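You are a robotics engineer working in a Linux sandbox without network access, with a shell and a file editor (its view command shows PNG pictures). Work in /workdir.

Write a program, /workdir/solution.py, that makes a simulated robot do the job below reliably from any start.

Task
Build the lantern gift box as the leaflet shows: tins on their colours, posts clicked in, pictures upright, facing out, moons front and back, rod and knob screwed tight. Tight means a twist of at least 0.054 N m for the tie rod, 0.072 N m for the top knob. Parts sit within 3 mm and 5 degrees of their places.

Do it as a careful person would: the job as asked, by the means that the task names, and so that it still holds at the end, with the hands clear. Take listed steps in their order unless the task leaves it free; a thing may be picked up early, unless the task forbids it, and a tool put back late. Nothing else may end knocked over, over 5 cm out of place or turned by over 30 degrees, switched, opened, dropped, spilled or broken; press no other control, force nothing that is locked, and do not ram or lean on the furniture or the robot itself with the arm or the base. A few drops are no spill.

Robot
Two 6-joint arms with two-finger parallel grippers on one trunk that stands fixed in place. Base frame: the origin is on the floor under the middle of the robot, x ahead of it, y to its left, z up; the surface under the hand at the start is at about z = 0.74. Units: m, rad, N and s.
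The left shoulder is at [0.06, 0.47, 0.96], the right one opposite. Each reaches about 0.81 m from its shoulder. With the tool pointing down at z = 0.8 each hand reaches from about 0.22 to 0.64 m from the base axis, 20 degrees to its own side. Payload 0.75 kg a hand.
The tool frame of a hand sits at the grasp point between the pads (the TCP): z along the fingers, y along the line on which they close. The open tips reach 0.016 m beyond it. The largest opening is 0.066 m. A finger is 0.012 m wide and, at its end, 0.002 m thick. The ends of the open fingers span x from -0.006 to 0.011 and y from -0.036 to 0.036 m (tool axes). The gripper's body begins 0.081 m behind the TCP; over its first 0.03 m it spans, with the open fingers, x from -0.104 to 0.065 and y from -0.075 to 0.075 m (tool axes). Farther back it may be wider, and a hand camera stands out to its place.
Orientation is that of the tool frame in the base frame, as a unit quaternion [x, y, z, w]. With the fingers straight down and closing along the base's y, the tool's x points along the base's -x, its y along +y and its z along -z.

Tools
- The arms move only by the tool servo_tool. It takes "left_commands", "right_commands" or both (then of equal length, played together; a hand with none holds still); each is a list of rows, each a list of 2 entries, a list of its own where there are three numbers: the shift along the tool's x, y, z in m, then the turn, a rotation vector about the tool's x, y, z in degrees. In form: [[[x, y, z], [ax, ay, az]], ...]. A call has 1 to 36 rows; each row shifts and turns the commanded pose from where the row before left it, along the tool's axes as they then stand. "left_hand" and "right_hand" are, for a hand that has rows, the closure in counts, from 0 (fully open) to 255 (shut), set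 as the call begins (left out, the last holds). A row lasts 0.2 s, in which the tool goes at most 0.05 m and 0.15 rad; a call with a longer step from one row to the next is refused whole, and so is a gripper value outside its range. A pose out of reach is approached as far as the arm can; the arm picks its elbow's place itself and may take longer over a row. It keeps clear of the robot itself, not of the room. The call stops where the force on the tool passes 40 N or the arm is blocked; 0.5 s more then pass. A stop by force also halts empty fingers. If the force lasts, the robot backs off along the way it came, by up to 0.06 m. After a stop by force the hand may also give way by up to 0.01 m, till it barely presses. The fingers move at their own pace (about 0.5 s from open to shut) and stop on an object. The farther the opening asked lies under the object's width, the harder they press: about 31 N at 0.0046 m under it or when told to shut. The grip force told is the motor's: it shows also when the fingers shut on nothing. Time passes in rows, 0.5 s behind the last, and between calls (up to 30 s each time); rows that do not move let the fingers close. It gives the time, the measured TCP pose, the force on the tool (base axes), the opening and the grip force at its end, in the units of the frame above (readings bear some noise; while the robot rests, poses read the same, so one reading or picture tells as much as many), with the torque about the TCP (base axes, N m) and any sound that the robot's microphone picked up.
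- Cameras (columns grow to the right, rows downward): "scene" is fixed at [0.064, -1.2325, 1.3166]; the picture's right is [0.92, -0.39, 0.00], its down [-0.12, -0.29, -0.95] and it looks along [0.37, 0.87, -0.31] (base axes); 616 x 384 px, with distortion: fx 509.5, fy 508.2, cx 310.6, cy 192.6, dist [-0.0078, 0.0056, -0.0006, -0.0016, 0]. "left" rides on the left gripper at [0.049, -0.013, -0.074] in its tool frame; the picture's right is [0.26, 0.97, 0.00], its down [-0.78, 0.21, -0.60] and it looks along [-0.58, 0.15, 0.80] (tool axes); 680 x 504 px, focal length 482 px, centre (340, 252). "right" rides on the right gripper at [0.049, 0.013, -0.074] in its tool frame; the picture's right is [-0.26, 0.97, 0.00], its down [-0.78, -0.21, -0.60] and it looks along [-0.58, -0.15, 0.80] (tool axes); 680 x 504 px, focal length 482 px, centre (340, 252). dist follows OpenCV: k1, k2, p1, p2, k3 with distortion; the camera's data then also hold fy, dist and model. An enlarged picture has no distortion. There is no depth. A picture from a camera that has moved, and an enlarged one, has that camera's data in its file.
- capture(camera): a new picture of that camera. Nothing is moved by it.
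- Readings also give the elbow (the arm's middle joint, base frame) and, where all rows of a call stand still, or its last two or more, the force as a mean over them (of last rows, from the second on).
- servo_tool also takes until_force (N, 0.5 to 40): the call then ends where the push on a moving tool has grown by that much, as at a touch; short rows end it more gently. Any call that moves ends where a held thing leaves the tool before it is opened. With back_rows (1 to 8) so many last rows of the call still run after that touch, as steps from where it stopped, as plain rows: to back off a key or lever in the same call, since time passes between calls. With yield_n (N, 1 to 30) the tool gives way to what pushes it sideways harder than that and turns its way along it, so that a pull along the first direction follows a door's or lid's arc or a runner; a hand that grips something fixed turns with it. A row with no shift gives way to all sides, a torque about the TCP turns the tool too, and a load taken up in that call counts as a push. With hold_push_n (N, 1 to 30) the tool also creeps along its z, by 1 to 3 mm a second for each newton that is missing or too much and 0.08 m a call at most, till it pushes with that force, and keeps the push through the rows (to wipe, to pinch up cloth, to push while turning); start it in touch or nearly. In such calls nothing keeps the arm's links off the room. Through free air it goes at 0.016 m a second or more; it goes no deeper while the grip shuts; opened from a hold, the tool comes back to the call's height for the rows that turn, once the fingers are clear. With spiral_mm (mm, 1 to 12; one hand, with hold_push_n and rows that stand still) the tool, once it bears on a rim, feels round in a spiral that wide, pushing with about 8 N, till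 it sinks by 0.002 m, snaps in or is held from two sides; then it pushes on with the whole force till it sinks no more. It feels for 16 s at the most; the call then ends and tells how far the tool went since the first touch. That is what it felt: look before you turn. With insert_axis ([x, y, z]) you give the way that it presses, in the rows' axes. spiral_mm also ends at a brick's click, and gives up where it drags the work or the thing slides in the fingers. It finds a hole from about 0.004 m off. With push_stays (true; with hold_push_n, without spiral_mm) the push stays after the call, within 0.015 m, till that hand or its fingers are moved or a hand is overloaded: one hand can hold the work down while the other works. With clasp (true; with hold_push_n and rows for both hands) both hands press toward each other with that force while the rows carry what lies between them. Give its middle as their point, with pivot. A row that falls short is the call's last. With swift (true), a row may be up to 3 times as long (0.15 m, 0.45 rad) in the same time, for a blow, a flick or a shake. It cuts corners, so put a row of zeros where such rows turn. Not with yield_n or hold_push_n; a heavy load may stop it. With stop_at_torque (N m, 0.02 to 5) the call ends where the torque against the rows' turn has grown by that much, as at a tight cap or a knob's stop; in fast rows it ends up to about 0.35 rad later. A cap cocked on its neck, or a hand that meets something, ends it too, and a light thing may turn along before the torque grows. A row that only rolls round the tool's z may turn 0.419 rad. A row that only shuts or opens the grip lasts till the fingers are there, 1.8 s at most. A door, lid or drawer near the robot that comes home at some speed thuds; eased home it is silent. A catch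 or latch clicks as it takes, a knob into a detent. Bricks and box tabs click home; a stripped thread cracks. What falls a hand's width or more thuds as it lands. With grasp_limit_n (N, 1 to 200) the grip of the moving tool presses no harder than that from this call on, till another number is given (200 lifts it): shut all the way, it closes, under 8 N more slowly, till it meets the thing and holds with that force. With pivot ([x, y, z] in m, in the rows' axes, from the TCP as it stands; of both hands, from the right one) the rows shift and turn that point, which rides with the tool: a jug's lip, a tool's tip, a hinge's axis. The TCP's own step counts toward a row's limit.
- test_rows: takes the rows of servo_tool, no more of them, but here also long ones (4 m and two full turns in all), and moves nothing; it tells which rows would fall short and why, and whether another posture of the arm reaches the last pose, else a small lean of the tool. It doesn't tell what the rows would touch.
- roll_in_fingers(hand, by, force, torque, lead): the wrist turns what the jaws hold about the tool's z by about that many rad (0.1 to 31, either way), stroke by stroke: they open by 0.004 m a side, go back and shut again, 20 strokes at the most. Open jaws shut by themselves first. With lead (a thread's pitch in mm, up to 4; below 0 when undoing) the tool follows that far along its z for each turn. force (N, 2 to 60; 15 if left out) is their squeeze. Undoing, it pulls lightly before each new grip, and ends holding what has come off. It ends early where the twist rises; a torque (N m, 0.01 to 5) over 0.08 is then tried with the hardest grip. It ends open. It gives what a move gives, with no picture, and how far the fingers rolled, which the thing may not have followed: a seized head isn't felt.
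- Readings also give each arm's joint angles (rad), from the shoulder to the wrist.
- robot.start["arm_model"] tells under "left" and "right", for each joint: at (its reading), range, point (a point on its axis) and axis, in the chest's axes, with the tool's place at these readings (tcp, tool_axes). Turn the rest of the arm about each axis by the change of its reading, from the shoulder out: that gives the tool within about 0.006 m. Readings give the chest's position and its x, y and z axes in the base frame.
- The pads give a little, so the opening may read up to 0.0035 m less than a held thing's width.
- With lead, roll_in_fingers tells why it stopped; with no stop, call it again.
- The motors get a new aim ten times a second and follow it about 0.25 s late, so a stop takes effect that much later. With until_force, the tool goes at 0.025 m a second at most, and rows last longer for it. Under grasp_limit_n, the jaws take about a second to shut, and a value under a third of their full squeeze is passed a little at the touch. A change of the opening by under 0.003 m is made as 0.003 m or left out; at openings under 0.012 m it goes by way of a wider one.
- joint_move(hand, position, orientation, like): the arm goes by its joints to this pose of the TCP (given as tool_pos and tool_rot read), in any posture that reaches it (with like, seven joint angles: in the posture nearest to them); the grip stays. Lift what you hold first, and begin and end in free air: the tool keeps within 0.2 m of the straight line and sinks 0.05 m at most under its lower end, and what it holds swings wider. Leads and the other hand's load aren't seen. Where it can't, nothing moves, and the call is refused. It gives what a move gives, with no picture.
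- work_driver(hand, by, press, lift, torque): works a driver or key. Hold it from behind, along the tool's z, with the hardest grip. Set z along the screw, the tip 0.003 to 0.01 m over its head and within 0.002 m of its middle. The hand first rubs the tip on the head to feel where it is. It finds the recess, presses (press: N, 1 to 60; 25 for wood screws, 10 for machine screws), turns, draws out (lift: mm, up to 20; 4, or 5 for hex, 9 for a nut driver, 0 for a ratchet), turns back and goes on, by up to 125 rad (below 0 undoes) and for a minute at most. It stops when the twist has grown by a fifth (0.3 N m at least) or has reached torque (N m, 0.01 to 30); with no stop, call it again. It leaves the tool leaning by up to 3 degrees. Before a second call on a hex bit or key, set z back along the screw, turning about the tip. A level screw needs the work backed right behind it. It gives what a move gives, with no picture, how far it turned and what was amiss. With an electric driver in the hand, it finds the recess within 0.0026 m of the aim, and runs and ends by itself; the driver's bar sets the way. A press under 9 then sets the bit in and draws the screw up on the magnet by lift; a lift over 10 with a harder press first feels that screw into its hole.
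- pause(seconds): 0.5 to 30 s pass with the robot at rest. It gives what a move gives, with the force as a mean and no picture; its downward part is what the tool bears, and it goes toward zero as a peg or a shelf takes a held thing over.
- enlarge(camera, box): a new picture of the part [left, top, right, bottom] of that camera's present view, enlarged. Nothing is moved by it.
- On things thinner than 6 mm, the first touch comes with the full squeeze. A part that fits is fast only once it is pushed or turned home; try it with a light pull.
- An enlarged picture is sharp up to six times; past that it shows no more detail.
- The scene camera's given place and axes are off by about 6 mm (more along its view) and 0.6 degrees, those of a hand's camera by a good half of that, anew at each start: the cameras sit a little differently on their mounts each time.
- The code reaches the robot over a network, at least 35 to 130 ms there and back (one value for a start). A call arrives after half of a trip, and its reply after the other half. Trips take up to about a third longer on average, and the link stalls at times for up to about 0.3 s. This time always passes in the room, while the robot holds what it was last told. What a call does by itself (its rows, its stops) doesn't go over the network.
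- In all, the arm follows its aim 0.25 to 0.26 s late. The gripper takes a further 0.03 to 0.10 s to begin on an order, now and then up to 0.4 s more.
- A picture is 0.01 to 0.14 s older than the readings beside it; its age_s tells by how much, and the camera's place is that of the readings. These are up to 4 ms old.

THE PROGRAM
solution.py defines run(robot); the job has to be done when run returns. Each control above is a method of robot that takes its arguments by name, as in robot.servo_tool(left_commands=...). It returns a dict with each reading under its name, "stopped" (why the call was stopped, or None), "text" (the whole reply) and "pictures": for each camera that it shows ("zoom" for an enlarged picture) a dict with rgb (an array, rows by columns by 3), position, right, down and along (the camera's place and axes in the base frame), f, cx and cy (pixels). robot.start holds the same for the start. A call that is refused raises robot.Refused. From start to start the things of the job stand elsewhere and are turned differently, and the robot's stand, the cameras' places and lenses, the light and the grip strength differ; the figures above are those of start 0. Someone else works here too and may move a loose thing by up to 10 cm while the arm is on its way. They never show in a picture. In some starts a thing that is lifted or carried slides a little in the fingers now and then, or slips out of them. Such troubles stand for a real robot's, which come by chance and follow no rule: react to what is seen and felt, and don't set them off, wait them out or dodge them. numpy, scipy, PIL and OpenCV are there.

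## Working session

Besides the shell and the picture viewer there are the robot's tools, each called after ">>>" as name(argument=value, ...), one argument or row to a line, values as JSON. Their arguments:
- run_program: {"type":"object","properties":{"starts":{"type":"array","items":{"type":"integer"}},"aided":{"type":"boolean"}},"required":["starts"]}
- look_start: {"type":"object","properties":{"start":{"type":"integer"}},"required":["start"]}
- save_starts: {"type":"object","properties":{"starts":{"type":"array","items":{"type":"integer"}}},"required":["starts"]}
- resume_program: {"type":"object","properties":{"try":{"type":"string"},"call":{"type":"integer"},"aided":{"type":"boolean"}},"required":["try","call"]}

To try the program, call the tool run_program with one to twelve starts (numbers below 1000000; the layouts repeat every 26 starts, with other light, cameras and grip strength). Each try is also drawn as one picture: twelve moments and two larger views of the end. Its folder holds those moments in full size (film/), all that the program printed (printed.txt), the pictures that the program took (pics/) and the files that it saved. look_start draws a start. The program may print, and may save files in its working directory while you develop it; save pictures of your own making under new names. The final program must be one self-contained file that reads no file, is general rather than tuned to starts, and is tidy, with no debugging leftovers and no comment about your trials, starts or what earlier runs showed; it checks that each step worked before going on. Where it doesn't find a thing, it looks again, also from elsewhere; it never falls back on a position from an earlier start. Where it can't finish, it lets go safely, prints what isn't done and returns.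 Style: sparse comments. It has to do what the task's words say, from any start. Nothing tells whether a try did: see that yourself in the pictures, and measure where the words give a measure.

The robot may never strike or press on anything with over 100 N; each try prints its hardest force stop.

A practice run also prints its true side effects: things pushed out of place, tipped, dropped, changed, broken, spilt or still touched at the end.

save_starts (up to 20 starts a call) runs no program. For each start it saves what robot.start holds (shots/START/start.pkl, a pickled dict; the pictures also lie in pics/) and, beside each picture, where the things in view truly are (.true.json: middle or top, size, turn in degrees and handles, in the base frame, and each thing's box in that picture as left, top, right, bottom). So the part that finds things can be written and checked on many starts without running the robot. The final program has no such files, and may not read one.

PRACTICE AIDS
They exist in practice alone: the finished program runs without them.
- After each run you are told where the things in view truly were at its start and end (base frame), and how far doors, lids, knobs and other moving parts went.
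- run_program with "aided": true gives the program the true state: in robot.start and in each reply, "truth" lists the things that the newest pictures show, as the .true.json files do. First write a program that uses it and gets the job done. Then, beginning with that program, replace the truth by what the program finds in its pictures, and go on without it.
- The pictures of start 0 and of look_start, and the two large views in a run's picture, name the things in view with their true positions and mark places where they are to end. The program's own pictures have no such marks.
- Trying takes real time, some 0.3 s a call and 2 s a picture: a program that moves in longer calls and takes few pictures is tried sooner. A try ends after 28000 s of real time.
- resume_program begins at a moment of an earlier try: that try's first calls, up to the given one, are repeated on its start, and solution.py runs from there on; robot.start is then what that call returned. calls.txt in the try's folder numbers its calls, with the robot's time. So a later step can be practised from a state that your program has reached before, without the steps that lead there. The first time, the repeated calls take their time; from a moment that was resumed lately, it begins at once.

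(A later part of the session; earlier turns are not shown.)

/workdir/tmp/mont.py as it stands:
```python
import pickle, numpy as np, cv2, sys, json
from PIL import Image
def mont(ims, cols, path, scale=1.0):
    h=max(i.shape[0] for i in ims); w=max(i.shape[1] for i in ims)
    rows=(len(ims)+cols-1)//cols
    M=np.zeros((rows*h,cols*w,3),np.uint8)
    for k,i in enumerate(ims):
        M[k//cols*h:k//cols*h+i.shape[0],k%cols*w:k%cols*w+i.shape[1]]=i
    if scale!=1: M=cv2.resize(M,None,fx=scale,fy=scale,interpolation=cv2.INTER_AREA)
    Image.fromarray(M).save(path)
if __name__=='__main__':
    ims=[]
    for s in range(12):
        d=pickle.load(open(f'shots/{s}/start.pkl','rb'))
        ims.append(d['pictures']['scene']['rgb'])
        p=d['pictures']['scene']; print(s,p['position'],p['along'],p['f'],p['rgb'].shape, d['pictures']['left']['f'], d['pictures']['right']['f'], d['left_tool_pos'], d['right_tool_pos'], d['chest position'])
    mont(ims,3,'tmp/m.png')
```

View /workdir/tmp/m.png

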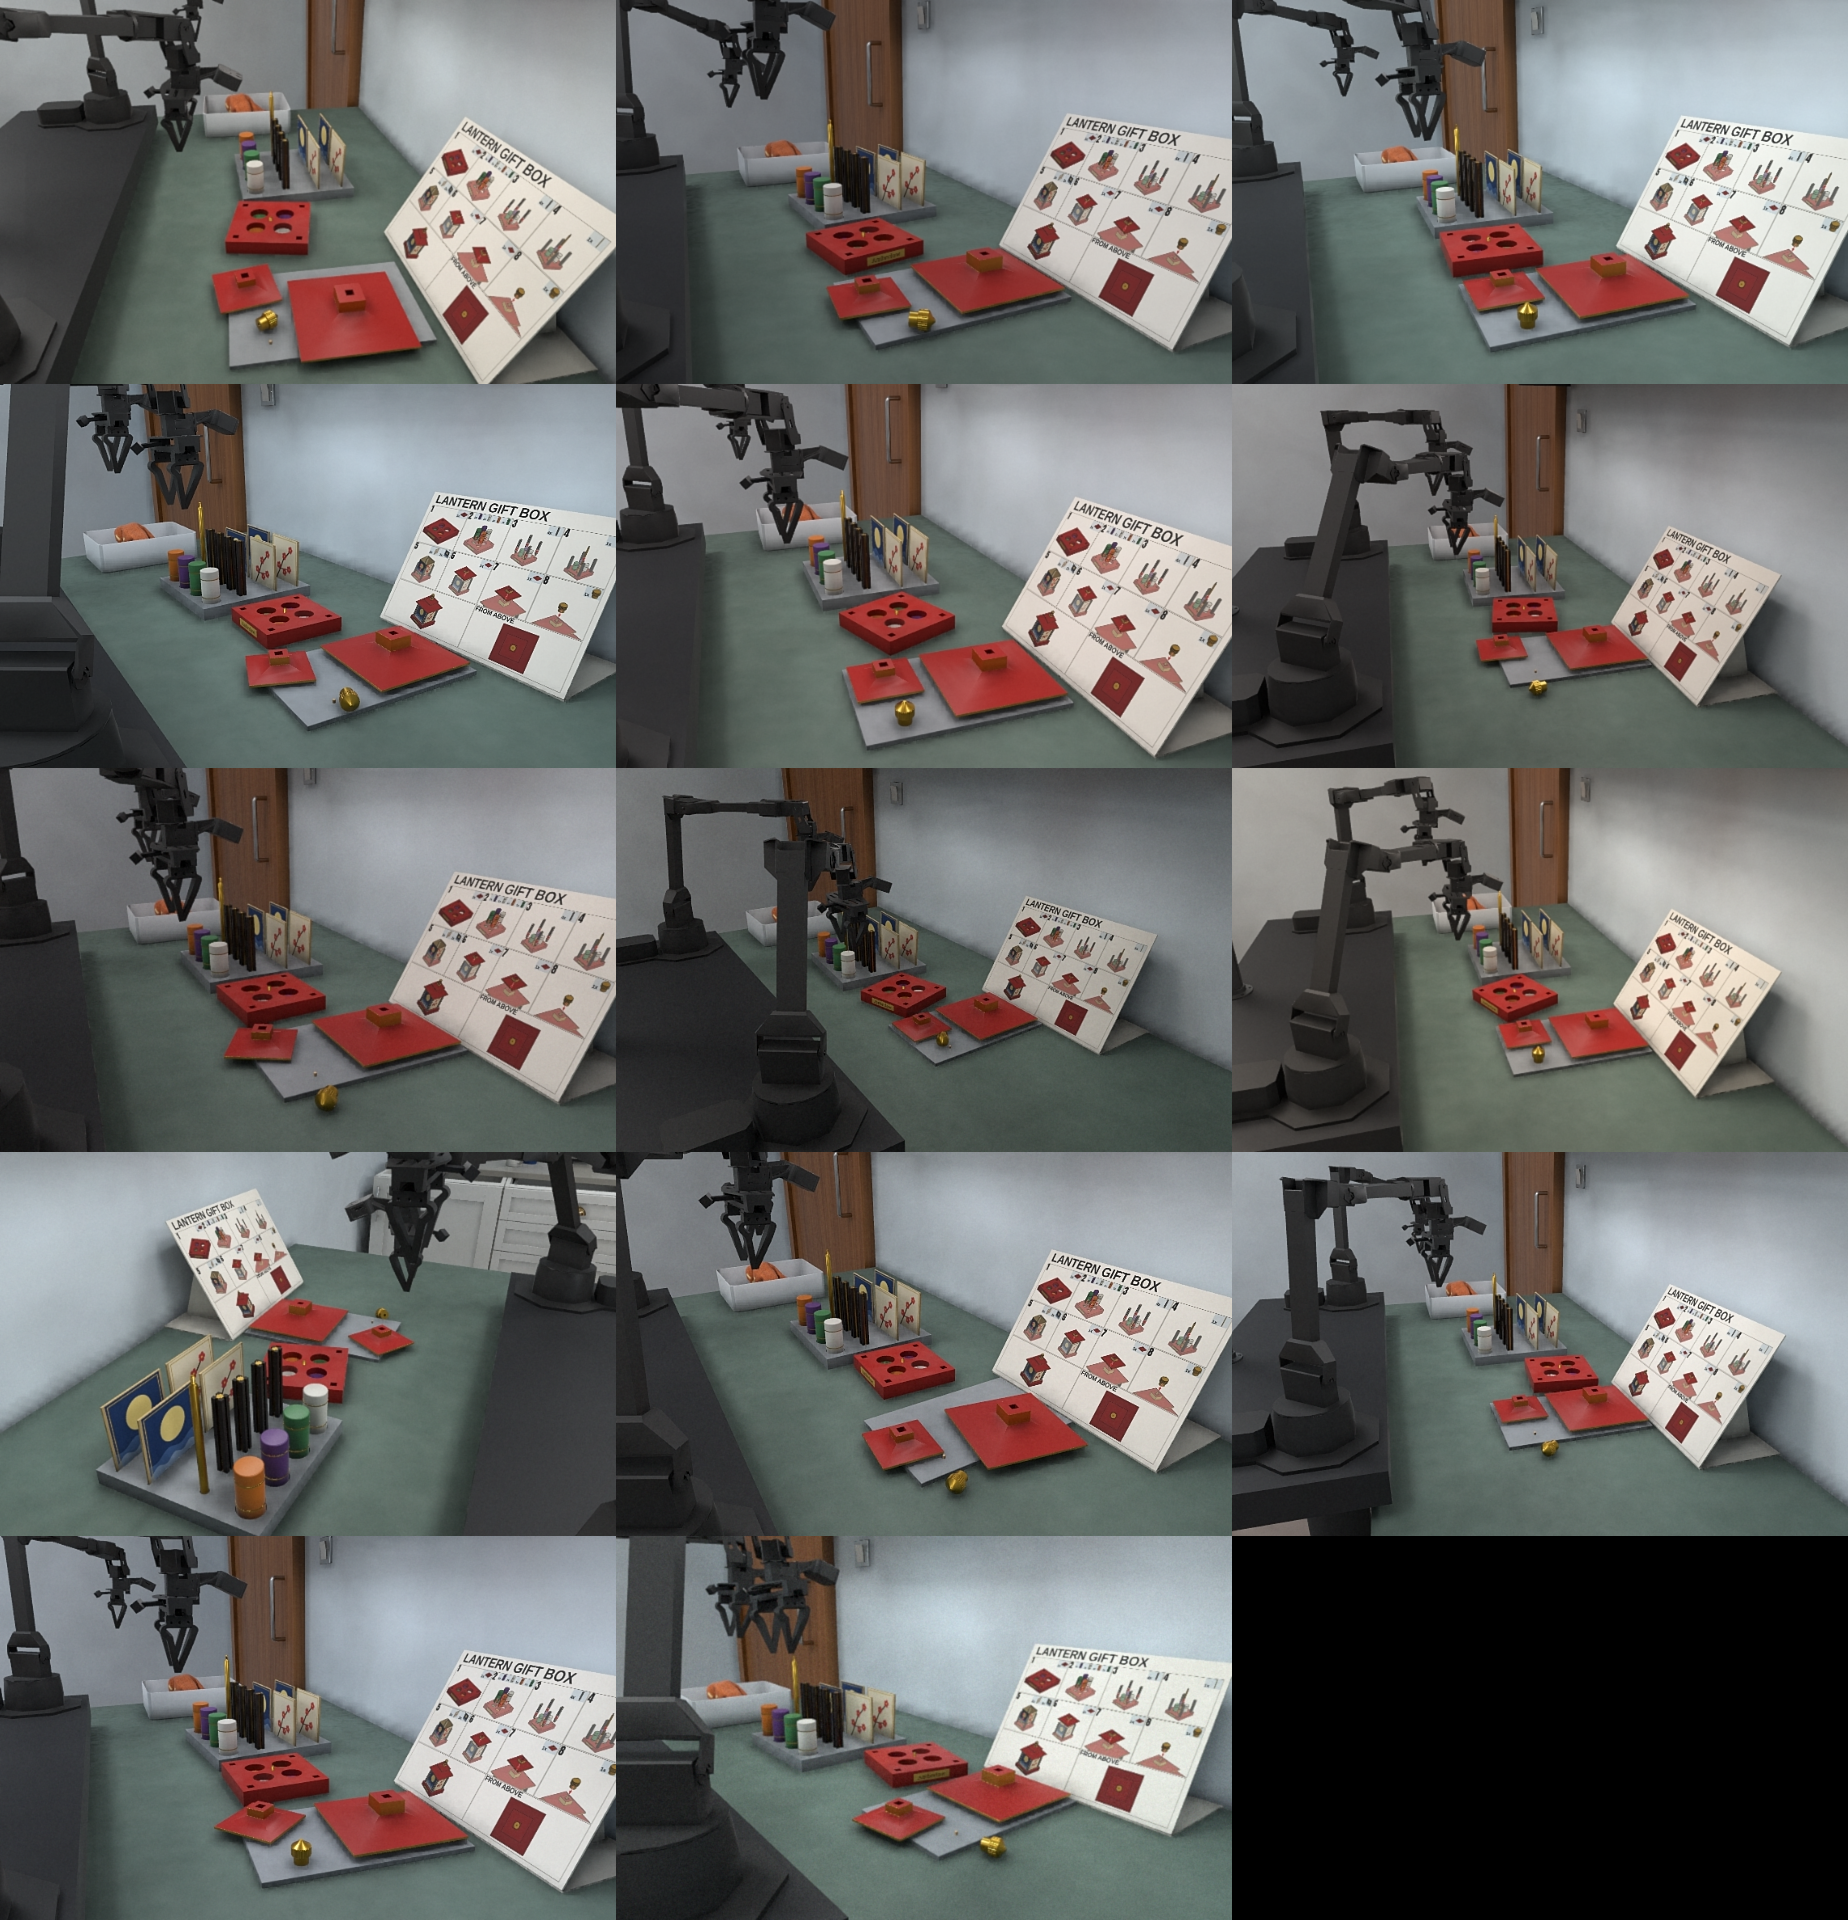

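```bash
cd /workdir; python3 - <<'E'
import json,glob
names=set()
for s in range(26):
    T={}
    for f in glob.glob(f'shots/{s}/pics/*.true.json'):
        for t in json.load(open(f))['things']:
            T[(t['name'],tuple(t['centre']))]=t; names.add(t['name'])
    o=f'{s:2d} '
    for n in ['lantern base','tie rod','large roof','small roof','top knob']:
        for (m,c),t in T.items():
            if m==n: o+=f" {n.split()[0][:5]} {c} y{t['yaw']:.0f} t{t['tilt']}"
    print(o)
print(names)
E
cat > solution.py <<'E'
import numpy as np
def run(robot):
    print(robot.start.get('truth'))
    print(dir(robot))
    r=robot.enlarge(camera='scene', box=[410,110,616,370])
    print(r['text'])
    r=robot.enlarge(camera='scene', box=[430,125,530,210])
    r=robot.enlarge(camera='scene', box=[516,135,616,220])
    r=robot.enlarge(camera='scene', box=[410,175,510,260])
    r=robot.enlarge(camera='scene', box=[500,200,600,290])
    r=robot.enlarge(camera='scene', box=[400,230,560,330])
    r=robot.enlarge(camera='scene', box=[210,260,310,335])
    print(r.keys())
E
```

```text
 0  lante (0.548, -0.011, 0.76) y-102 t0 tie (0.522, 0.352, 0.852) y-90 t0 large (0.635, -0.305, 0.775) y-91 t0 small (0.428, -0.205, 0.766) y127 t0
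 1  lante (0.52, -0.028, 0.76) y-99 t0 tie (0.532, 0.36, 0.852) y-88 t0 large (0.624, -0.258, 0.775) y-91 t0 small (0.454, -0.204, 0.766) y-7 t0
 2  lante (0.49, -0.017, 0.76) y10 t0 tie (0.526, 0.373, 0.852) y-85 t0 large (0.64, -0.245, 0.775) y-90 t0 small (0.448, -0.253, 0.766) y6 t0
 3  lante (0.481, -0.016, 0.76) y88 t0 tie (0.528, 0.349, 0.852) y-90 t0 large (0.63, -0.24, 0.775) y-89 t0 small (0.459, -0.202, 0.766) y-89 t0
 4  lante (0.49, -0.005, 0.76) y-169 t0 tie (0.512, 0.362, 0.852) y-87 t0 large (0.632, -0.247, 0.775) y-91 t0 small (0.444, -0.188, 0.766) y-79 t0
 5  lante (0.53, 0.003, 0.76) y-87 t0 tie (0.516, 0.354, 0.852) y-89 t0 large (0.629, -0.247, 0.775) y-89 t0 small (0.446, -0.189, 0.766) y146 t0
 6  lante (0.529, -0.109, 0.76) y-172 t0 tie (0.531, 0.257, 0.852) y-87 t0 large (0.64, -0.345, 0.775) y-90 t0 small (0.438, -0.314, 0.766) y117 t0
 7  lante (0.556, -0.121, 0.76) y-3 t0 tie (0.519, 0.257, 0.852) y-87 t0 large (0.624, -0.365, 0.775) y-84 t0 small (0.451, -0.34, 0.766) y-84 t0
 8  lante (0.543, -0.003, 0.76) y-96 t0 tie (0.529, 0.358, 0.852) y-92 t0 large (0.62, -0.26, 0.775) y-100 t0 small (0.46, -0.19, 0.766) y-100 t0
 9  lante (0.516, -0.007, 0.76) y-91 t0 tie (0.52, 0.347, 0.852) y-92 t0 large (0.637, -0.246, 0.775) y-91 t0 small (0.422, -0.196, 0.766) y-167 t0
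10  lante (0.533, 0.0, 0.76) y88 t0 tie (0.53, 0.364, 0.852) y-90 t0 large (0.64, -0.245, 0.775) y-90 t0 small (0.428, -0.168, 0.766) y96 t0
11  lante (0.616, -0.118, 0.76) y177 t0 tie (0.53, 0.264, 0.852) y-90 t0 large (0.625, -0.343, 0.775) y-89 t0 small (0.44, -0.27, 0.766) y84 t0
12  lante (0.492, -0.101, 0.76) y-102 t0 tie (0.537, 0.265, 0.852) y-87 t0 large (0.593, -0.395, 0.775) y89 t0 small (0.426, -0.298, 0.766) y99 t0
13  lante (0.492, -0.108, 0.76) y11 t0 tie (0.529, 0.262, 0.852) y-84 t0 large (0.625, -0.344, 0.775) y-90 t0 small (0.426, -0.327, 0.766) y176 t0
14  lante (0.5, -0.122, 0.76) y83 t0 tie (0.554, 0.26, 0.852) y-94 t0 large (0.623, -0.366, 0.775) y-95 t0 small (0.457, -0.31, 0.766) y-95 t0
15  lante (0.559, -0.064, 0.76) y-93 t0 tie (0.54, 0.309, 0.852) y-90 t0 large (0.623, -0.322, 0.775) y-95 t0 small (0.435, -0.245, 0.766) y-24 t0
16  lante (0.548, -0.067, 0.76) y-159 t0 tie (0.53, 0.314, 0.852) y-90 t0 large (0.626, -0.321, 0.775) y-93 t0 small (0.459, -0.269, 0.766) y-93 t0
17  lante (0.527, -0.011, 0.76) y-103 t0 tie (0.526, 0.357, 0.852) y-92 t0 large (0.64, -0.245, 0.775) y-90 t0 small (0.424, -0.194, 0.766) y87 t0
18  lante (0.523, 0.002, 0.76) y-176 t0 tie (0.53, 0.364, 0.852) y-89 t0 large (0.64, -0.245, 0.775) y-90 t0 small (0.437, -0.19, 0.766) y-120 t0
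19  lante (0.53, -0.021, 0.76) y-73 t0 tie (0.534, 0.357, 0.852) y-93 t0 large (0.64, -0.245, 0.775) y-90 t0 small (0.47, -0.203, 0.766) y-90 t0
20  lante (0.492, -0.057, 0.76) y-67 t0 tie (0.53, 0.314, 0.852) y-90 t0 large (0.64, -0.295, 0.775) y-90 t0 small (0.47, -0.253, 0.766) y-90 t0
21  lante (0.534, -0.019, 0.76) y15 t0 tie (0.525, 0.361, 0.852) y-93 t0 large (0.64, -0.245, 0.775) y-90 t0 small (0.428, -0.222, 0.766) y-124 t0
22  lante (0.572, -0.053, 0.76) y-93 t0 tie (0.548, 0.302, 0.852) y-90 t0 large (0.622, -0.364, 0.775) y-12 t0 small (0.431, -0.3, 0.766) y-97 t0
23  lante (0.627, -0.128, 0.76) y173 t0 tie (0.53, 0.264, 0.852) y-90 t0 large (0.64, -0.345, 0.775) y-90 t0 small (0.47, -0.303, 0.766) y-90 t0
24  lante (0.518, -0.015, 0.76) y-179 t0 tie (0.518, 0.354, 0.852) y-84 t0 large (0.627, -0.274, 0.775) y-95 t0 small (0.438, -0.198, 0.766) y-141 t0
25  lante (0.621, -0.116, 0.76) y-13 t0 tie (0.529, 0.265, 0.852) y-89 t0 large (0.64, -0.345, 0.775) y-90 t0 small (0.43, -0.325, 0.766) y100 t0
{'tea tin', 'moon panel', 'corner post', 'tie rod', 'small roof', 'blossom panel', 'large roof', 'lantern base'}
```

>>> run_program(
  starts=[24],
  aided=true,
)

```text
start 24: the program ran to its end; ended at 0 s after 7 calls; force stops 0; side effects: none; picture: runs/004_start24/film.png
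truly, at the start (base frame, m): lantern base middle [0.518, -0.015, 0.76], turned -179.0 degrees; tea tin middle [0.457, 0.209, 0.799], turned -84.0 degrees; tea tin middle [0.443, 0.344, 0.799], turned -84.0 degrees; tea tin middle [0.464, 0.142, 0.799], turned -84.0 degrees; tea tin middle [0.45, 0.277, 0.799], turned -84.0 degrees; moon panel middle [0.601, 0.326, 0.815], turned -84.0 degrees; blossom panel middle [0.615, 0.191, 0.815], turned -84.0 degrees; moon panel middle [0.664, 0.333, 0.815], turned -84.0 degrees; blossom panel middle [0.677, 0.197, 0.815], turned -84.0 degrees; large roof middle [0.627, -0.274, 0.775], turned -95.0 degrees; small roof middle [0.438, -0.198, 0.766], turned -141.0 degrees; corner post middle [0.523, 0.302, 0.825], turned -84.0 degrees; corner post middle [0.528, 0.251, 0.825], turned -84.0 degrees; corner post middle [0.534, 0.199, 0.825], turned -84.0 degrees; corner post middle [0.539, 0.147, 0.825], turned -84.0 degrees; tie rod middle [0.518, 0.354, 0.852], turned -84.0 degrees
truly, at the end (base frame, m): lantern base middle [0.518, -0.015, 0.76], turned -179.0 degrees; tea tin middle [0.457, 0.209, 0.799], turned -84.0 degrees; tea tin middle [0.443, 0.344, 0.799], turned -84.0 degrees; tea tin middle [0.464, 0.142, 0.799], turned -84.0 degrees; tea tin middle [0.45, 0.277, 0.799], turned -84.0 degrees; moon panel middle [0.601, 0.326, 0.815], turned -84.0 degrees; blossom panel middle [0.615, 0.191, 0.815], turned -84.0 degrees; moon panel middle [0.664, 0.333, 0.815], turned -84.0 degrees; blossom panel middle [0.677, 0.197, 0.815], turned -84.0 degrees; large roof middle [0.627, -0.274, 0.775], turned -95.0 degrees; small roof middle [0.438, -0.198, 0.766], turned -141.0 degrees; corner post middle [0.523, 0.302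, 0.825], turned -84.0 degrees; corner post middle [0.528, 0.251, 0.825], turned -84.0 degrees; corner post middle [0.534, 0.199, 0.825], turned -84.0 degrees; corner post middle [0.539, 0.147, 0.825], turned -84.0 degrees; tie rod middle [0.518, 0.354, 0.852], turned -84.0 degrees
t': 0, 'foot_top_z': [0.757, 0.841]}, {'name': 'tea tin', 'centre': [0.464, 0.142, 0.799], 'size': [0.04, 0.04, 0.084], 'yaw': -84.0, 'tilt': 0, 'foot_top_z': [0.757, 0.841]}, {'name': 'tea tin', 'centre': [0.45, 0.277, 0.799], 'size': [0.04, 0.04, 0.084], 'yaw': -84.0, 'tilt': 0, 'foot_top_z': [0.757, 0.841]}, {'name': 'moon panel', 'centre': [0.601, 0.326, 0.815], 'size': [0.121, 0.003, 0.128], 'yaw': -84.0, 'tilt': 0, 'foot_top_z': [0.751, 0.879]}, {'name': 'blossom panel', 'centre': [0.615, 0.191, 0.815], 'size': [0.121, 0.003, 0.128], 'yaw': -84.0, 'tilt': 0, 'foot_top_z': [0.751, 0.879]}, {'name': 'moon panel', 'centre': [0.664, 0.333, 0.815], 'size': [0.121, 0.003, 0.128], 'yaw': -84.0, 'tilt': 2, 'foot_top_z': [0.751, 0.879]}, {'name': 'blossom panel', 'centre': [0.677, 0.197, 0.815], 'size': [0.121, 0.003, 0.128], 'yaw': -84.0, 'tilt': 3, 'foot_top_z': [0.751, 0.879]}, {'name': 'large roof', 'centre': [0.627, -0.274, 0.775], 'size': [0.188, 0.188, 0.052], 'yaw': -95.0, 'tilt': 0, 'foot_top_z': [0.749, 0.801]}, {'name': 'small roof', 'centre': [0.438, -0.198, 0.766], 'size': [0.108, 0.108, 0.035], 'yaw': -141.0, 'tilt': 0, 'foot_top_z': [0.749, 0.784]}, {'name': 'corner post', 'centre': [0.523, 0.302, 0.825], 'size': [0.018, 0.018, 0.144], 'yaw': -84.0, 'tilt': 0, 'foot_top_z': [0.753, 0.897]}, {'name': 'corner post', 'centre': [0.528, 0.251, 0.825], 'size': [0.018, 0.018, 0.144], 'yaw': -84.0, 'tilt': 0, 'foot_top_z': [0.753, 0.897]}, {'name': 'corner post', 'centre': [0.534, 0.199, 0.825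], 'size': [0.018, 0.018, 0.144], 'yaw': -84.0, 'tilt': 0, 'foot_top_z': [0.753, 0.897]}, {'name': 'corner post', 'centre': [0.539, 0.147, 0.825], 'size': [0.018, 0.018, 0.144], 'yaw': -84.0, 'tilt': 0, 'foot_top_z': [0.753, 0.897]}, {'name': 'tie rod', 'centre': [0.518, 0.354, 0.852], 'size': [0.012, 0.012, 0.214], 'yaw': -84.0, 'tilt': 0, 'foot_top_z': [0.745, 0.958]}]
['Refused', '__class__', '__delattr__', '__dict__', '__dir__', '__doc__', '__eq__', '__firstlineno__', '__format__', '__ge__', '__getattr__', '__getattribute__', '__getstate__', '__gt__', '__hash__', '__init__', '__init_subclass__', '__le__', '__lt__', '__module__', '__ne__', '__new__', '__reduce__', '__reduce_ex__', '__repr__', '__setattr__', '__sizeof__', '__static_attributes__', '__str__', '__subclasshook__', '__weakref__', '_answer', '_n', 'start']
1.47 times; it has an f, cx and cy of its own
dict_keys(['stopped', 'text', '5.11 times; it has an f, cx and cy of its own', 'truth', 'pictures'])
```

```bash
cd /workdir; ls -R runs/004_start24; cat runs/004_start24/calls.txt; cat runs/004_start24/pics/001*.json; python3 -c "
from PIL import Image; import glob
for f in sorted(glob.glob('runs/004_start24/pics/*.png')): print(f, Image.open(f).size)"
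```

```text
runs/004_start24:
calls.txt
film
film.png
pics
printed.txt
solution.py

runs/004_start24/film:
00_0s.png
01_0s.png
02_0s.png
03_0s.png
04_0s.png
05_0s.png
06_0s.png
07_0s.png
08_0s.png
09_0s.png
10_0s.png
11_0s.png

runs/004_start24/pics:
000_left.json
000_left.png
000_right.json
000_right.png
000_scene.json
000_scene.png
001_zoom.json
001_zoom.png
002_zoom.json
002_zoom.png
003_zoom.json
003_zoom.png
004_zoom.json
004_zoom.png
005_zoom.json
005_zoom.png
006_zoom.json
006_zoom.png
007_zoom.json
007_zoom.png
1 0.1 s enlarge
2 0.1 s enlarge
3 0.2 s enlarge
4 0.3 s enlarge
5 0.3 s enlarge
6 0.4 s enlarge
7 0.4 s enlarge
{"position": [0.2361, -0.93, 1.1328], "right": [0.9234, -0.3838, 0.0], "down": [-0.1044, -0.2511, -0.9623], "along": [0.3694, 0.8886, -0.272], "f": 749.0, "cx": 157.9, "cy": 121.9, "age_s": 0.118}runs/004_start24/pics/000_left.png (680, 504)
runs/004_start24/pics/000_right.png (680, 504)
runs/004_start24/pics/000_scene.png (616, 384)
runs/004_start24/pics/001_zoom.png (616, 385)
runs/004_start24/pics/002_zoom.png (616, 385)
runs/004_start24/pics/003_zoom.png (616, 385)
runs/004_start24/pics/004_zoom.png (616, 385)
runs/004_start24/pics/005_zoom.png (616, 385)
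runs/004_start24/pics/006_zoom.png (616, 385)
runs/004_start24/pics/007_zoom.png (616, 385)
```

View /workdir/runs/004_start24/film.png

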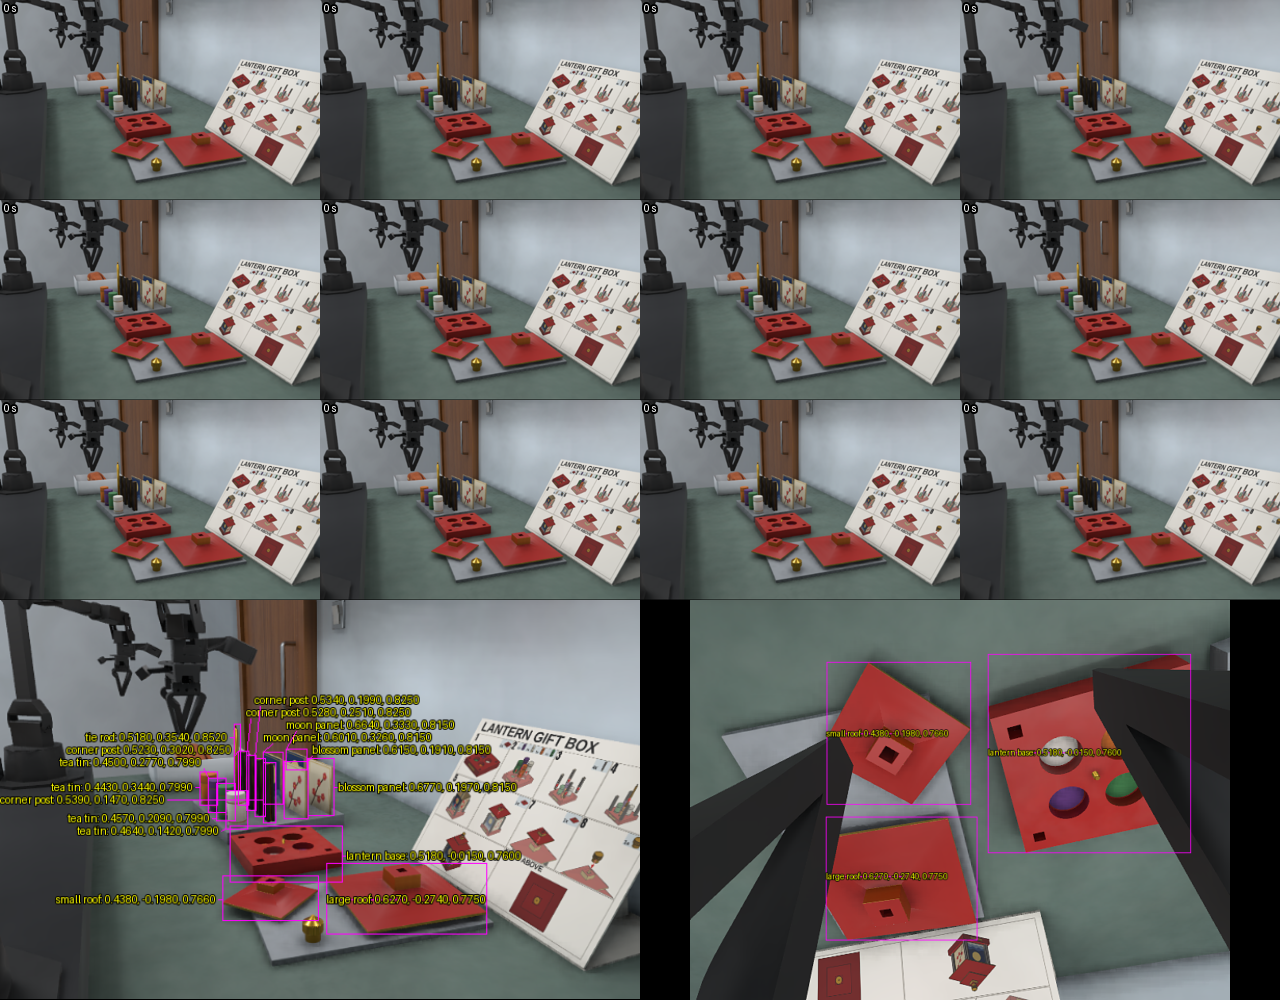

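```bash
cd /workdir; cat > tmp/mm.py <<'E'
import sys; sys.path.insert(0,'/workdir/tmp')
from mont import *
cols=int(sys.argv[1]); sc=float(sys.argv[2])
ims=[]
for f in sys.argv[3:]:
    i=np.array(Image.open(f).convert('RGB')).copy()
    cv2.putText(i,f.split('/')[-1][:-4],(4,16),cv2.FONT_HERSHEY_SIMPLEX,0.55,(255,255,0),1,cv2.LINE_AA)
    ims.append(i)
mont(ims,cols,'/workdir/tmp/m.png',sc)
E
python3 tmp/mm.py 2 1.3 runs/004_start24/pics/00[2-7]_zoom.png
```

```text
(no output)
```

View /workdir/tmp/m.png

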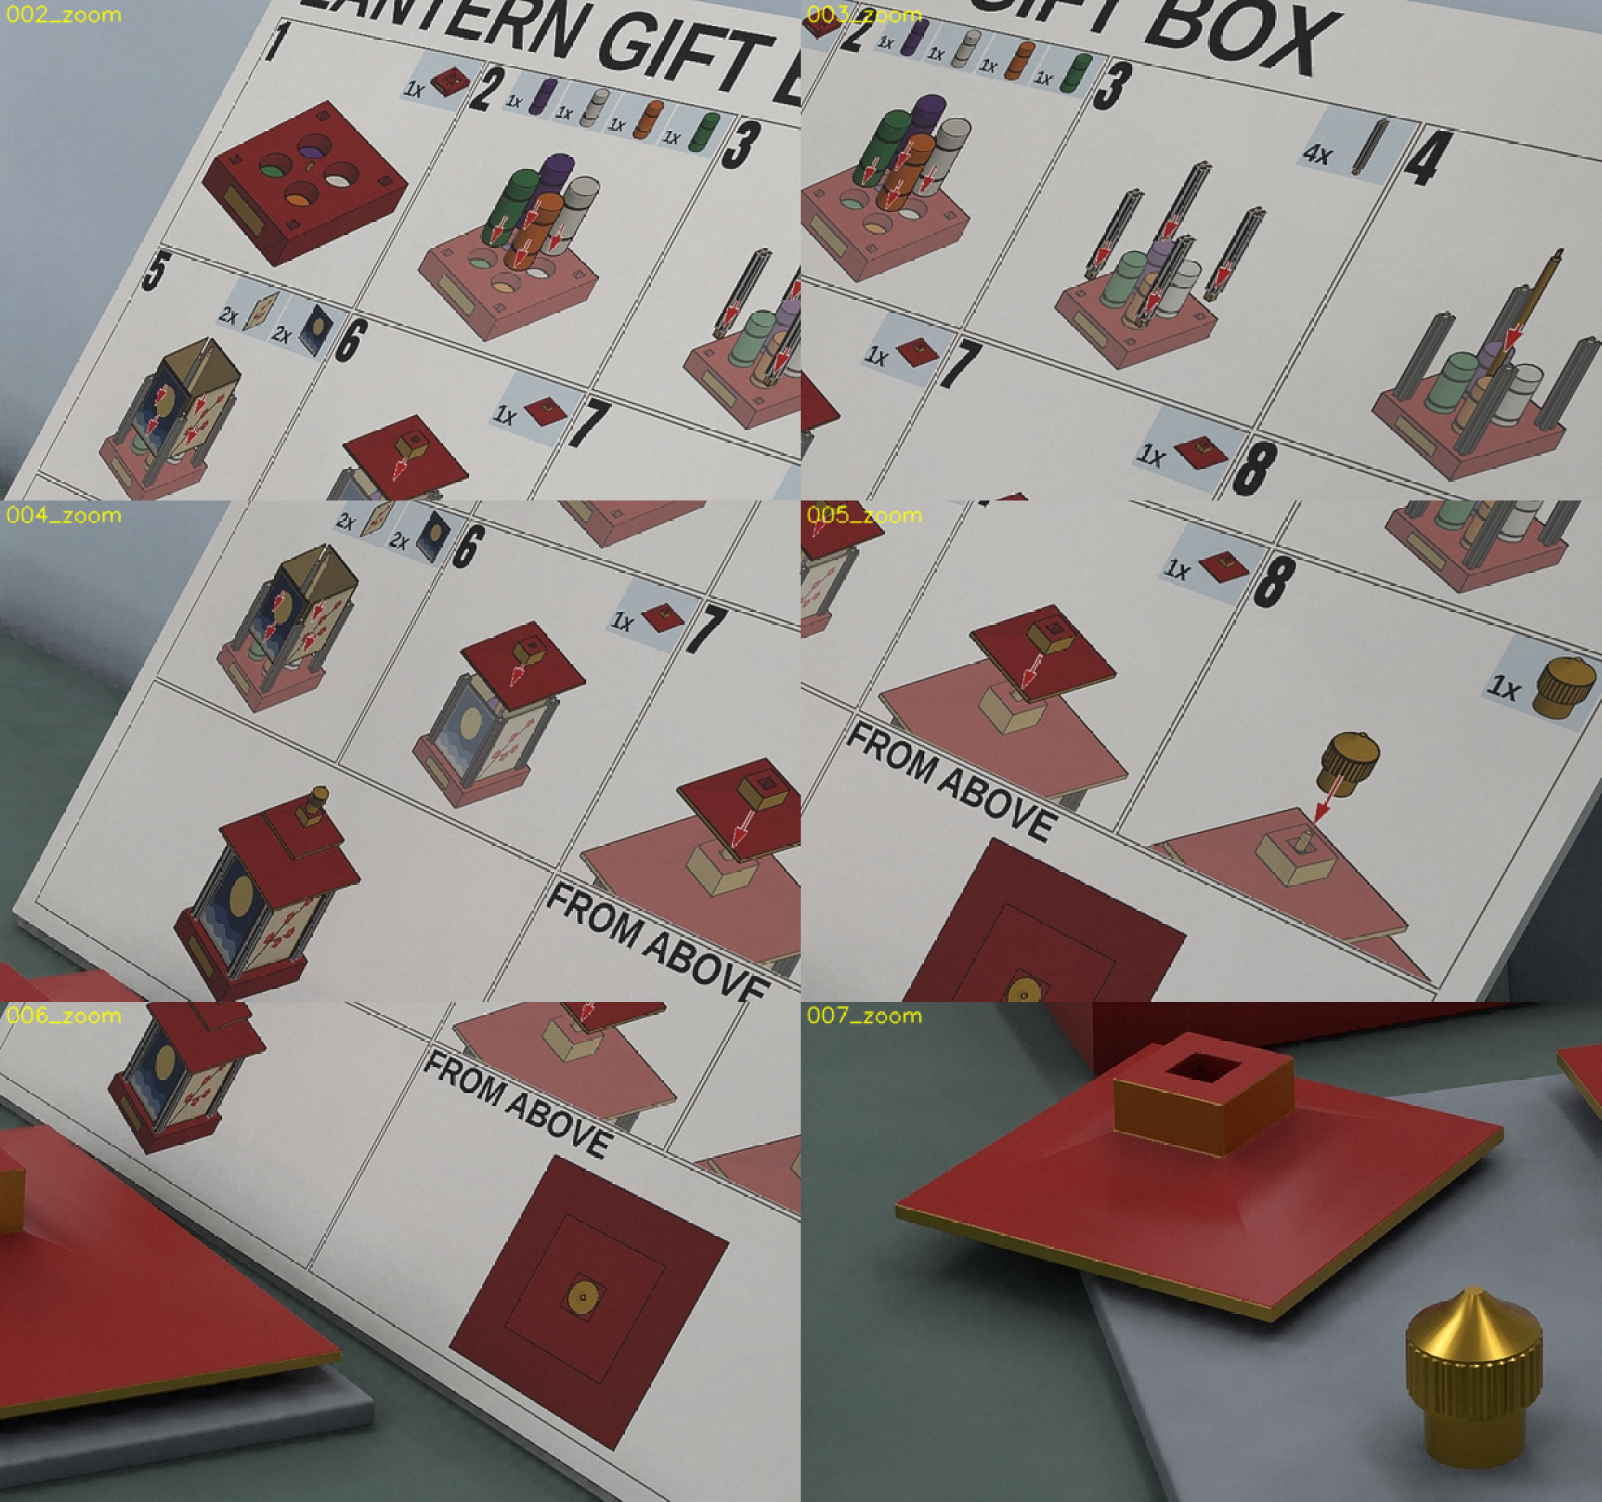

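```bash
mkdir -p /workdir/dev; cd /workdir; cat > dev/x0.py <<'E'
import numpy as np, time
from scipy.spatial.transform import Rotation as Rot
np.set_printoptions(precision=4, suppress=True, linewidth=200)
def RZ(d): return Rot.from_euler('z',d,degrees=True).as_matrix()
def RY(d): return Rot.from_euler('y',d,degrees=True).as_matrix()
def RX(d): return Rot.from_euler('x',d,degrees=True).as_matrix()
DOWN=np.diag([-1.,1,-1])
def ori(head,tilt=0,roll=0): return RZ(head)@RY(-tilt)@DOWN@RZ(roll)
class Arm:
    def __init__(s,robot,side):
        s.r=robot; s.side=side; s.take(robot.start); s.p=s.mp.copy(); s.R=s.mR.copy()
    def take(s,r):
        s.last=r; s.mp=np.array(r[s.side+'_tool_pos']); s.mR=Rot.from_quat(r[s.side+'_tool_rot']).as_matrix()
        s.F=np.array(r[s.side+'_wrist_force']); s.q=np.array(r[s.side+'_joint angles'])
    def rows(s,p,R,v=0.03,w=0.12):
        rv=Rot.from_matrix(s.R.T@R).as_rotvec(); d=np.array(p)-s.p
        n=int(max(1,np.ceil(np.linalg.norm(d)/v),np.ceil(np.linalg.norm(rv)/w)))
        out=[];C=s.R.copy();dR=Rot.from_rotvec(rv/n).as_matrix()
        for i in range(n):
            out.append([(C.T@d/n).tolist(),np.degrees(rv/n).tolist()]); C=C@dR
        return out
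    def go(s,p,R=None,v=0.03,w=0.12,hand=None,still=0,tag='',**kw):
        if R is None: R=s.R
        rows=s.rows(p,R,v,w)+[[[0,0,0],[0,0,0]]]*still
        for i in range(0,len(rows),36):
            a={s.side+'_commands':rows[i:i+36]}
            if hand is not None: a[s.side+'_hand']=hand
            r=s.r.servo_tool(**a,**kw); s.take(r)
        s.p=np.array(p,float); s.R=R
        print(tag,s.side,'t',r['time'],'cmd',s.p,'err',(s.mp-s.p)*1000,'rot',np.degrees(Rot.from_matrix(s.mR@s.R.T).as_rotvec()).round(2),'F',s.F,'stop',r['stopped'],'pics',list(r['pictures']) if 'pictures' in r else None)
        return r
E
cat dev/x0.py > solution.py; cat >> solution.py <<'E'
def run(robot):
    L=Arm(robot,'left'); R=Arm(robot,'right')
    t=time.time()
    r=L.go([0.36,0.2,1.02],ori(0)); print(r['text']); print(time.time()-t)
    L.go(L.p,still=3)
    L.go(L.p,still=3)
    for k in range(8): L.go(L.p+[0.001,0,0])
    for k in range(12): L.go(L.p+[-0.001,0,0])
    for k in range(8): L.go(L.p+[0,0.001,0])
    for k in range(8): L.go(L.p+[0,0,-0.001])
    for k in range(12): L.go(L.p+[0,0,0.001])
    print(time.time()-t)
    r=robot.test_rows(left_commands=[[[-0.4,0,0],[0,0,0]]]); print(r['text'])
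    r=robot.capture(camera='left'); print(r['text'], r.keys())
    print(time.time()-t)
    r=robot.pause(seconds=1); print(r['text'])
    r=robot.enlarge(camera='left',box=[200,200,370,326]); print(r['text'], r['pictures']['zoom']['rgb'].shape)
    print(time.time()-t)
E
```

```text
(no output)
```

>>> run_program(
  starts=[0],
)

```text
start 0: the program ran to its end; ended at 46 s after 55 calls; force stops 0; side effects: none; picture: runs/005_start0/film.png
truly, at the start (base frame, m): lantern base middle [0.548, -0.011, 0.76], turned -102.0 degrees; tea tin middle [0.447, 0.213, 0.799], turned -90.0 degrees; tea tin middle [0.447, 0.349, 0.799], turned -90.0 degrees; tea tin middle [0.447, 0.145, 0.799], turned -90.0 degrees; tea tin middle [0.447, 0.281, 0.799], turned -90.0 degrees; moon panel middle [0.602, 0.316, 0.815], turned -90.0 degrees; blossom panel middle [0.602, 0.18, 0.815], turned -90.0 degrees; moon panel middle [0.665, 0.316, 0.815], turned -90.0 degrees; blossom panel middle [0.665, 0.18, 0.815], turned -90.0 degrees; large roof middle [0.635, -0.305, 0.775], turned -91.0 degrees; small roof middle [0.428, -0.205, 0.766], turned 127.0 degrees; corner post middle [0.522, 0.3, 0.825], turned -90.0 degrees; corner post middle [0.522, 0.248, 0.825], turned -90.0 degrees; corner post middle [0.522, 0.196, 0.825], turned -90.0 degrees; corner post middle [0.522, 0.144, 0.825], turned -90.0 degrees; tie rod middle [0.522, 0.352, 0.852], turned -90.0 degrees
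truly, at the end (base frame, m): lantern base middle [0.548, -0.011, 0.76], turned -102.0 degrees; tea tin middle [0.447, 0.213, 0.799], turned -90.0 degrees; tea tin middle [0.447, 0.349, 0.799], turned -90.0 degrees; tea tin middle [0.447, 0.145, 0.799], turned -90.0 degrees; tea tin middle [0.447, 0.281, 0.799], turned -90.0 degrees; moon panel middle [0.602, 0.316, 0.815], turned -90.0 degrees; blossom panel middle [0.602, 0.18, 0.815], turned -90.0 degrees; moon panel middle [0.665, 0.316, 0.815], turned -90.0 degrees; blossom panel middle [0.665, 0.18, 0.815], turned -90.0 degrees; large roof middle [0.635, -0.305, 0.775], turned -91.0 degrees; small roof middle [0.428, -0.205, 0.766], turned 127.0 degrees; corner post middle [0.522, 0.3, 0.825], turned -90.0 degrees; corner post middle [0.522, 0.248, 0.825], turned -90.0 degrees; corner post middle [0.522, 0.196, 0.825], turned -90.0 degrees; corner post middle [0.522, 0.144, 0.825], turned -90.0 degrees; tie rod middle [0.522, 0.352, 0.852], turned -90.0 degrees
t t 35.1 cmd [0.356 0.208 1.013] err [-0.2 -2.1 -4.3] rot [0.46 0.34 0.23] F [ 3.7 -3.5  0.3] stop None pics []
 left t 35.9 cmd [0.356 0.208 1.014] err [-0.4 -1.6 -5.1] rot [0.46 0.34 0.23] F [ 3.9 -2.2 -1. ] stop None pics []
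 left t 36.7 cmd [0.356 0.208 1.015] err [-0.9 -1.1 -6. ] rot [0.57 0.57 0.23] F [ 0.5 -1.8 -1.8] stop None pics []
 left t 37.6 cmd [0.356 0.208 1.016] err [-1.6 -0.6 -6.9] rot [0.69 0.69 0.23] F [ 1.8 -1.6 -3.1] stop None pics []
 left t 38.4 cmd [0.356 0.208 1.017] err [-2.1 -0.1 -7.4] rot [0.8  0.8  0.23] F [-1.3  0.6 -4.2] stop None pics []
 left t 39.3 cmd [0.356 0.208 1.018] err [-1.8 -0.2 -7.9] rot [0.8  0.8  0.23] F [-0.1 -1.  -3.7] stop None pics []
 left t 40.1 cmd [0.356 0.208 1.019] err [-2.3  0.2 -8.4] rot [0.92 1.03 0.23] F [ 0.1 -1.4 -3.5] stop None pics []
 left t 41.0 cmd [0.356 0.208 1.02 ] err [-2.1  0.2 -8.4] rot [0.92 0.92 0.23] F [ 0.  -0.5 -4.1] stop None pics []
 left t 41.8 cmd [0.356 0.208 1.021] err [-1.6 -0.1 -7.4] rot [0.8  0.92 0.23] F [-0.9 -0.5 -3.1] stop None pics []
 left t 42.7 cmd [0.356 0.208 1.022] err [-1.5 -0.1 -8.1] rot [0.8  0.8  0.23] F [ 0.5 -1.8 -2.7] stop None pics []
 left t 43.5 cmd [0.356 0.208 1.023] err [-1.9  0.1 -8.2] rot [0.92 0.92 0.23] F [ 0.1 -1.3 -3.9] stop None pics []
 left t 44.4 cmd [0.356 0.208 1.024] err [-1.  -0.5 -7.3] rot [0.8  0.8  0.23] F [-0.8  0.8 -4. ] stop None pics []
13.847988605499268
left hand would fall short: row 1 (row 1: the arm is stretched; short by 0.22 m and 0.0 rad; no clear posture reaches the last pose from here)
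taken dict_keys(['stopped', 'text', 'taken', 'pictures'])
14.745094299316406
time: 46.3
left_tool_pos: [0.3551, 0.2076, 1.0172]
left_tool_rot: [-0.002, 1.0, 0.006, -0.006]
left_wrist_force: [-0.1, -0.8, -3.3]
left_mean force: [-0.43, -0.28, -3.18]
left_torque: [-0.07, -0.06, 0.06]
left_opening: 0.0659
left_grasp_force: 0.0
left_joint angles: [0.728, 0.138, 0.0, 1.539, 0.0, 1.484, 0.73]
left_elbow: [0.1351, 0.4031, 1.2489]
right_tool_pos: [0.2787, -0.0732, 1.0666]
right_tool_rot: [-0.004, 1.0, -0.008, -0.006]
right_wrist_force: [0.1, 0.7, 0.2]
right_mean force: [0.2, 0.42, 0.21]
right_torque: [-0.01, 0.01, -0.02]
right_opening: 0.0659
right_grasp_force: 0.0
right_joint angles: [1.066, 0.358, 0.0, 1.059, 0.003, 1.745, 1.058]
right_elbow: [0.138, -0.3292, 1.2201]
chest position: [-0.0, 0.0, 0.9601]
chest axes: [[1.0, 0.0, 0.0], [0.0, 1.0, 0.0], [0.0, 0.0, 1.0]]
4.00 times; it has an f, cx and cy of its own (504, 680, 3)
15.868335008621216
```

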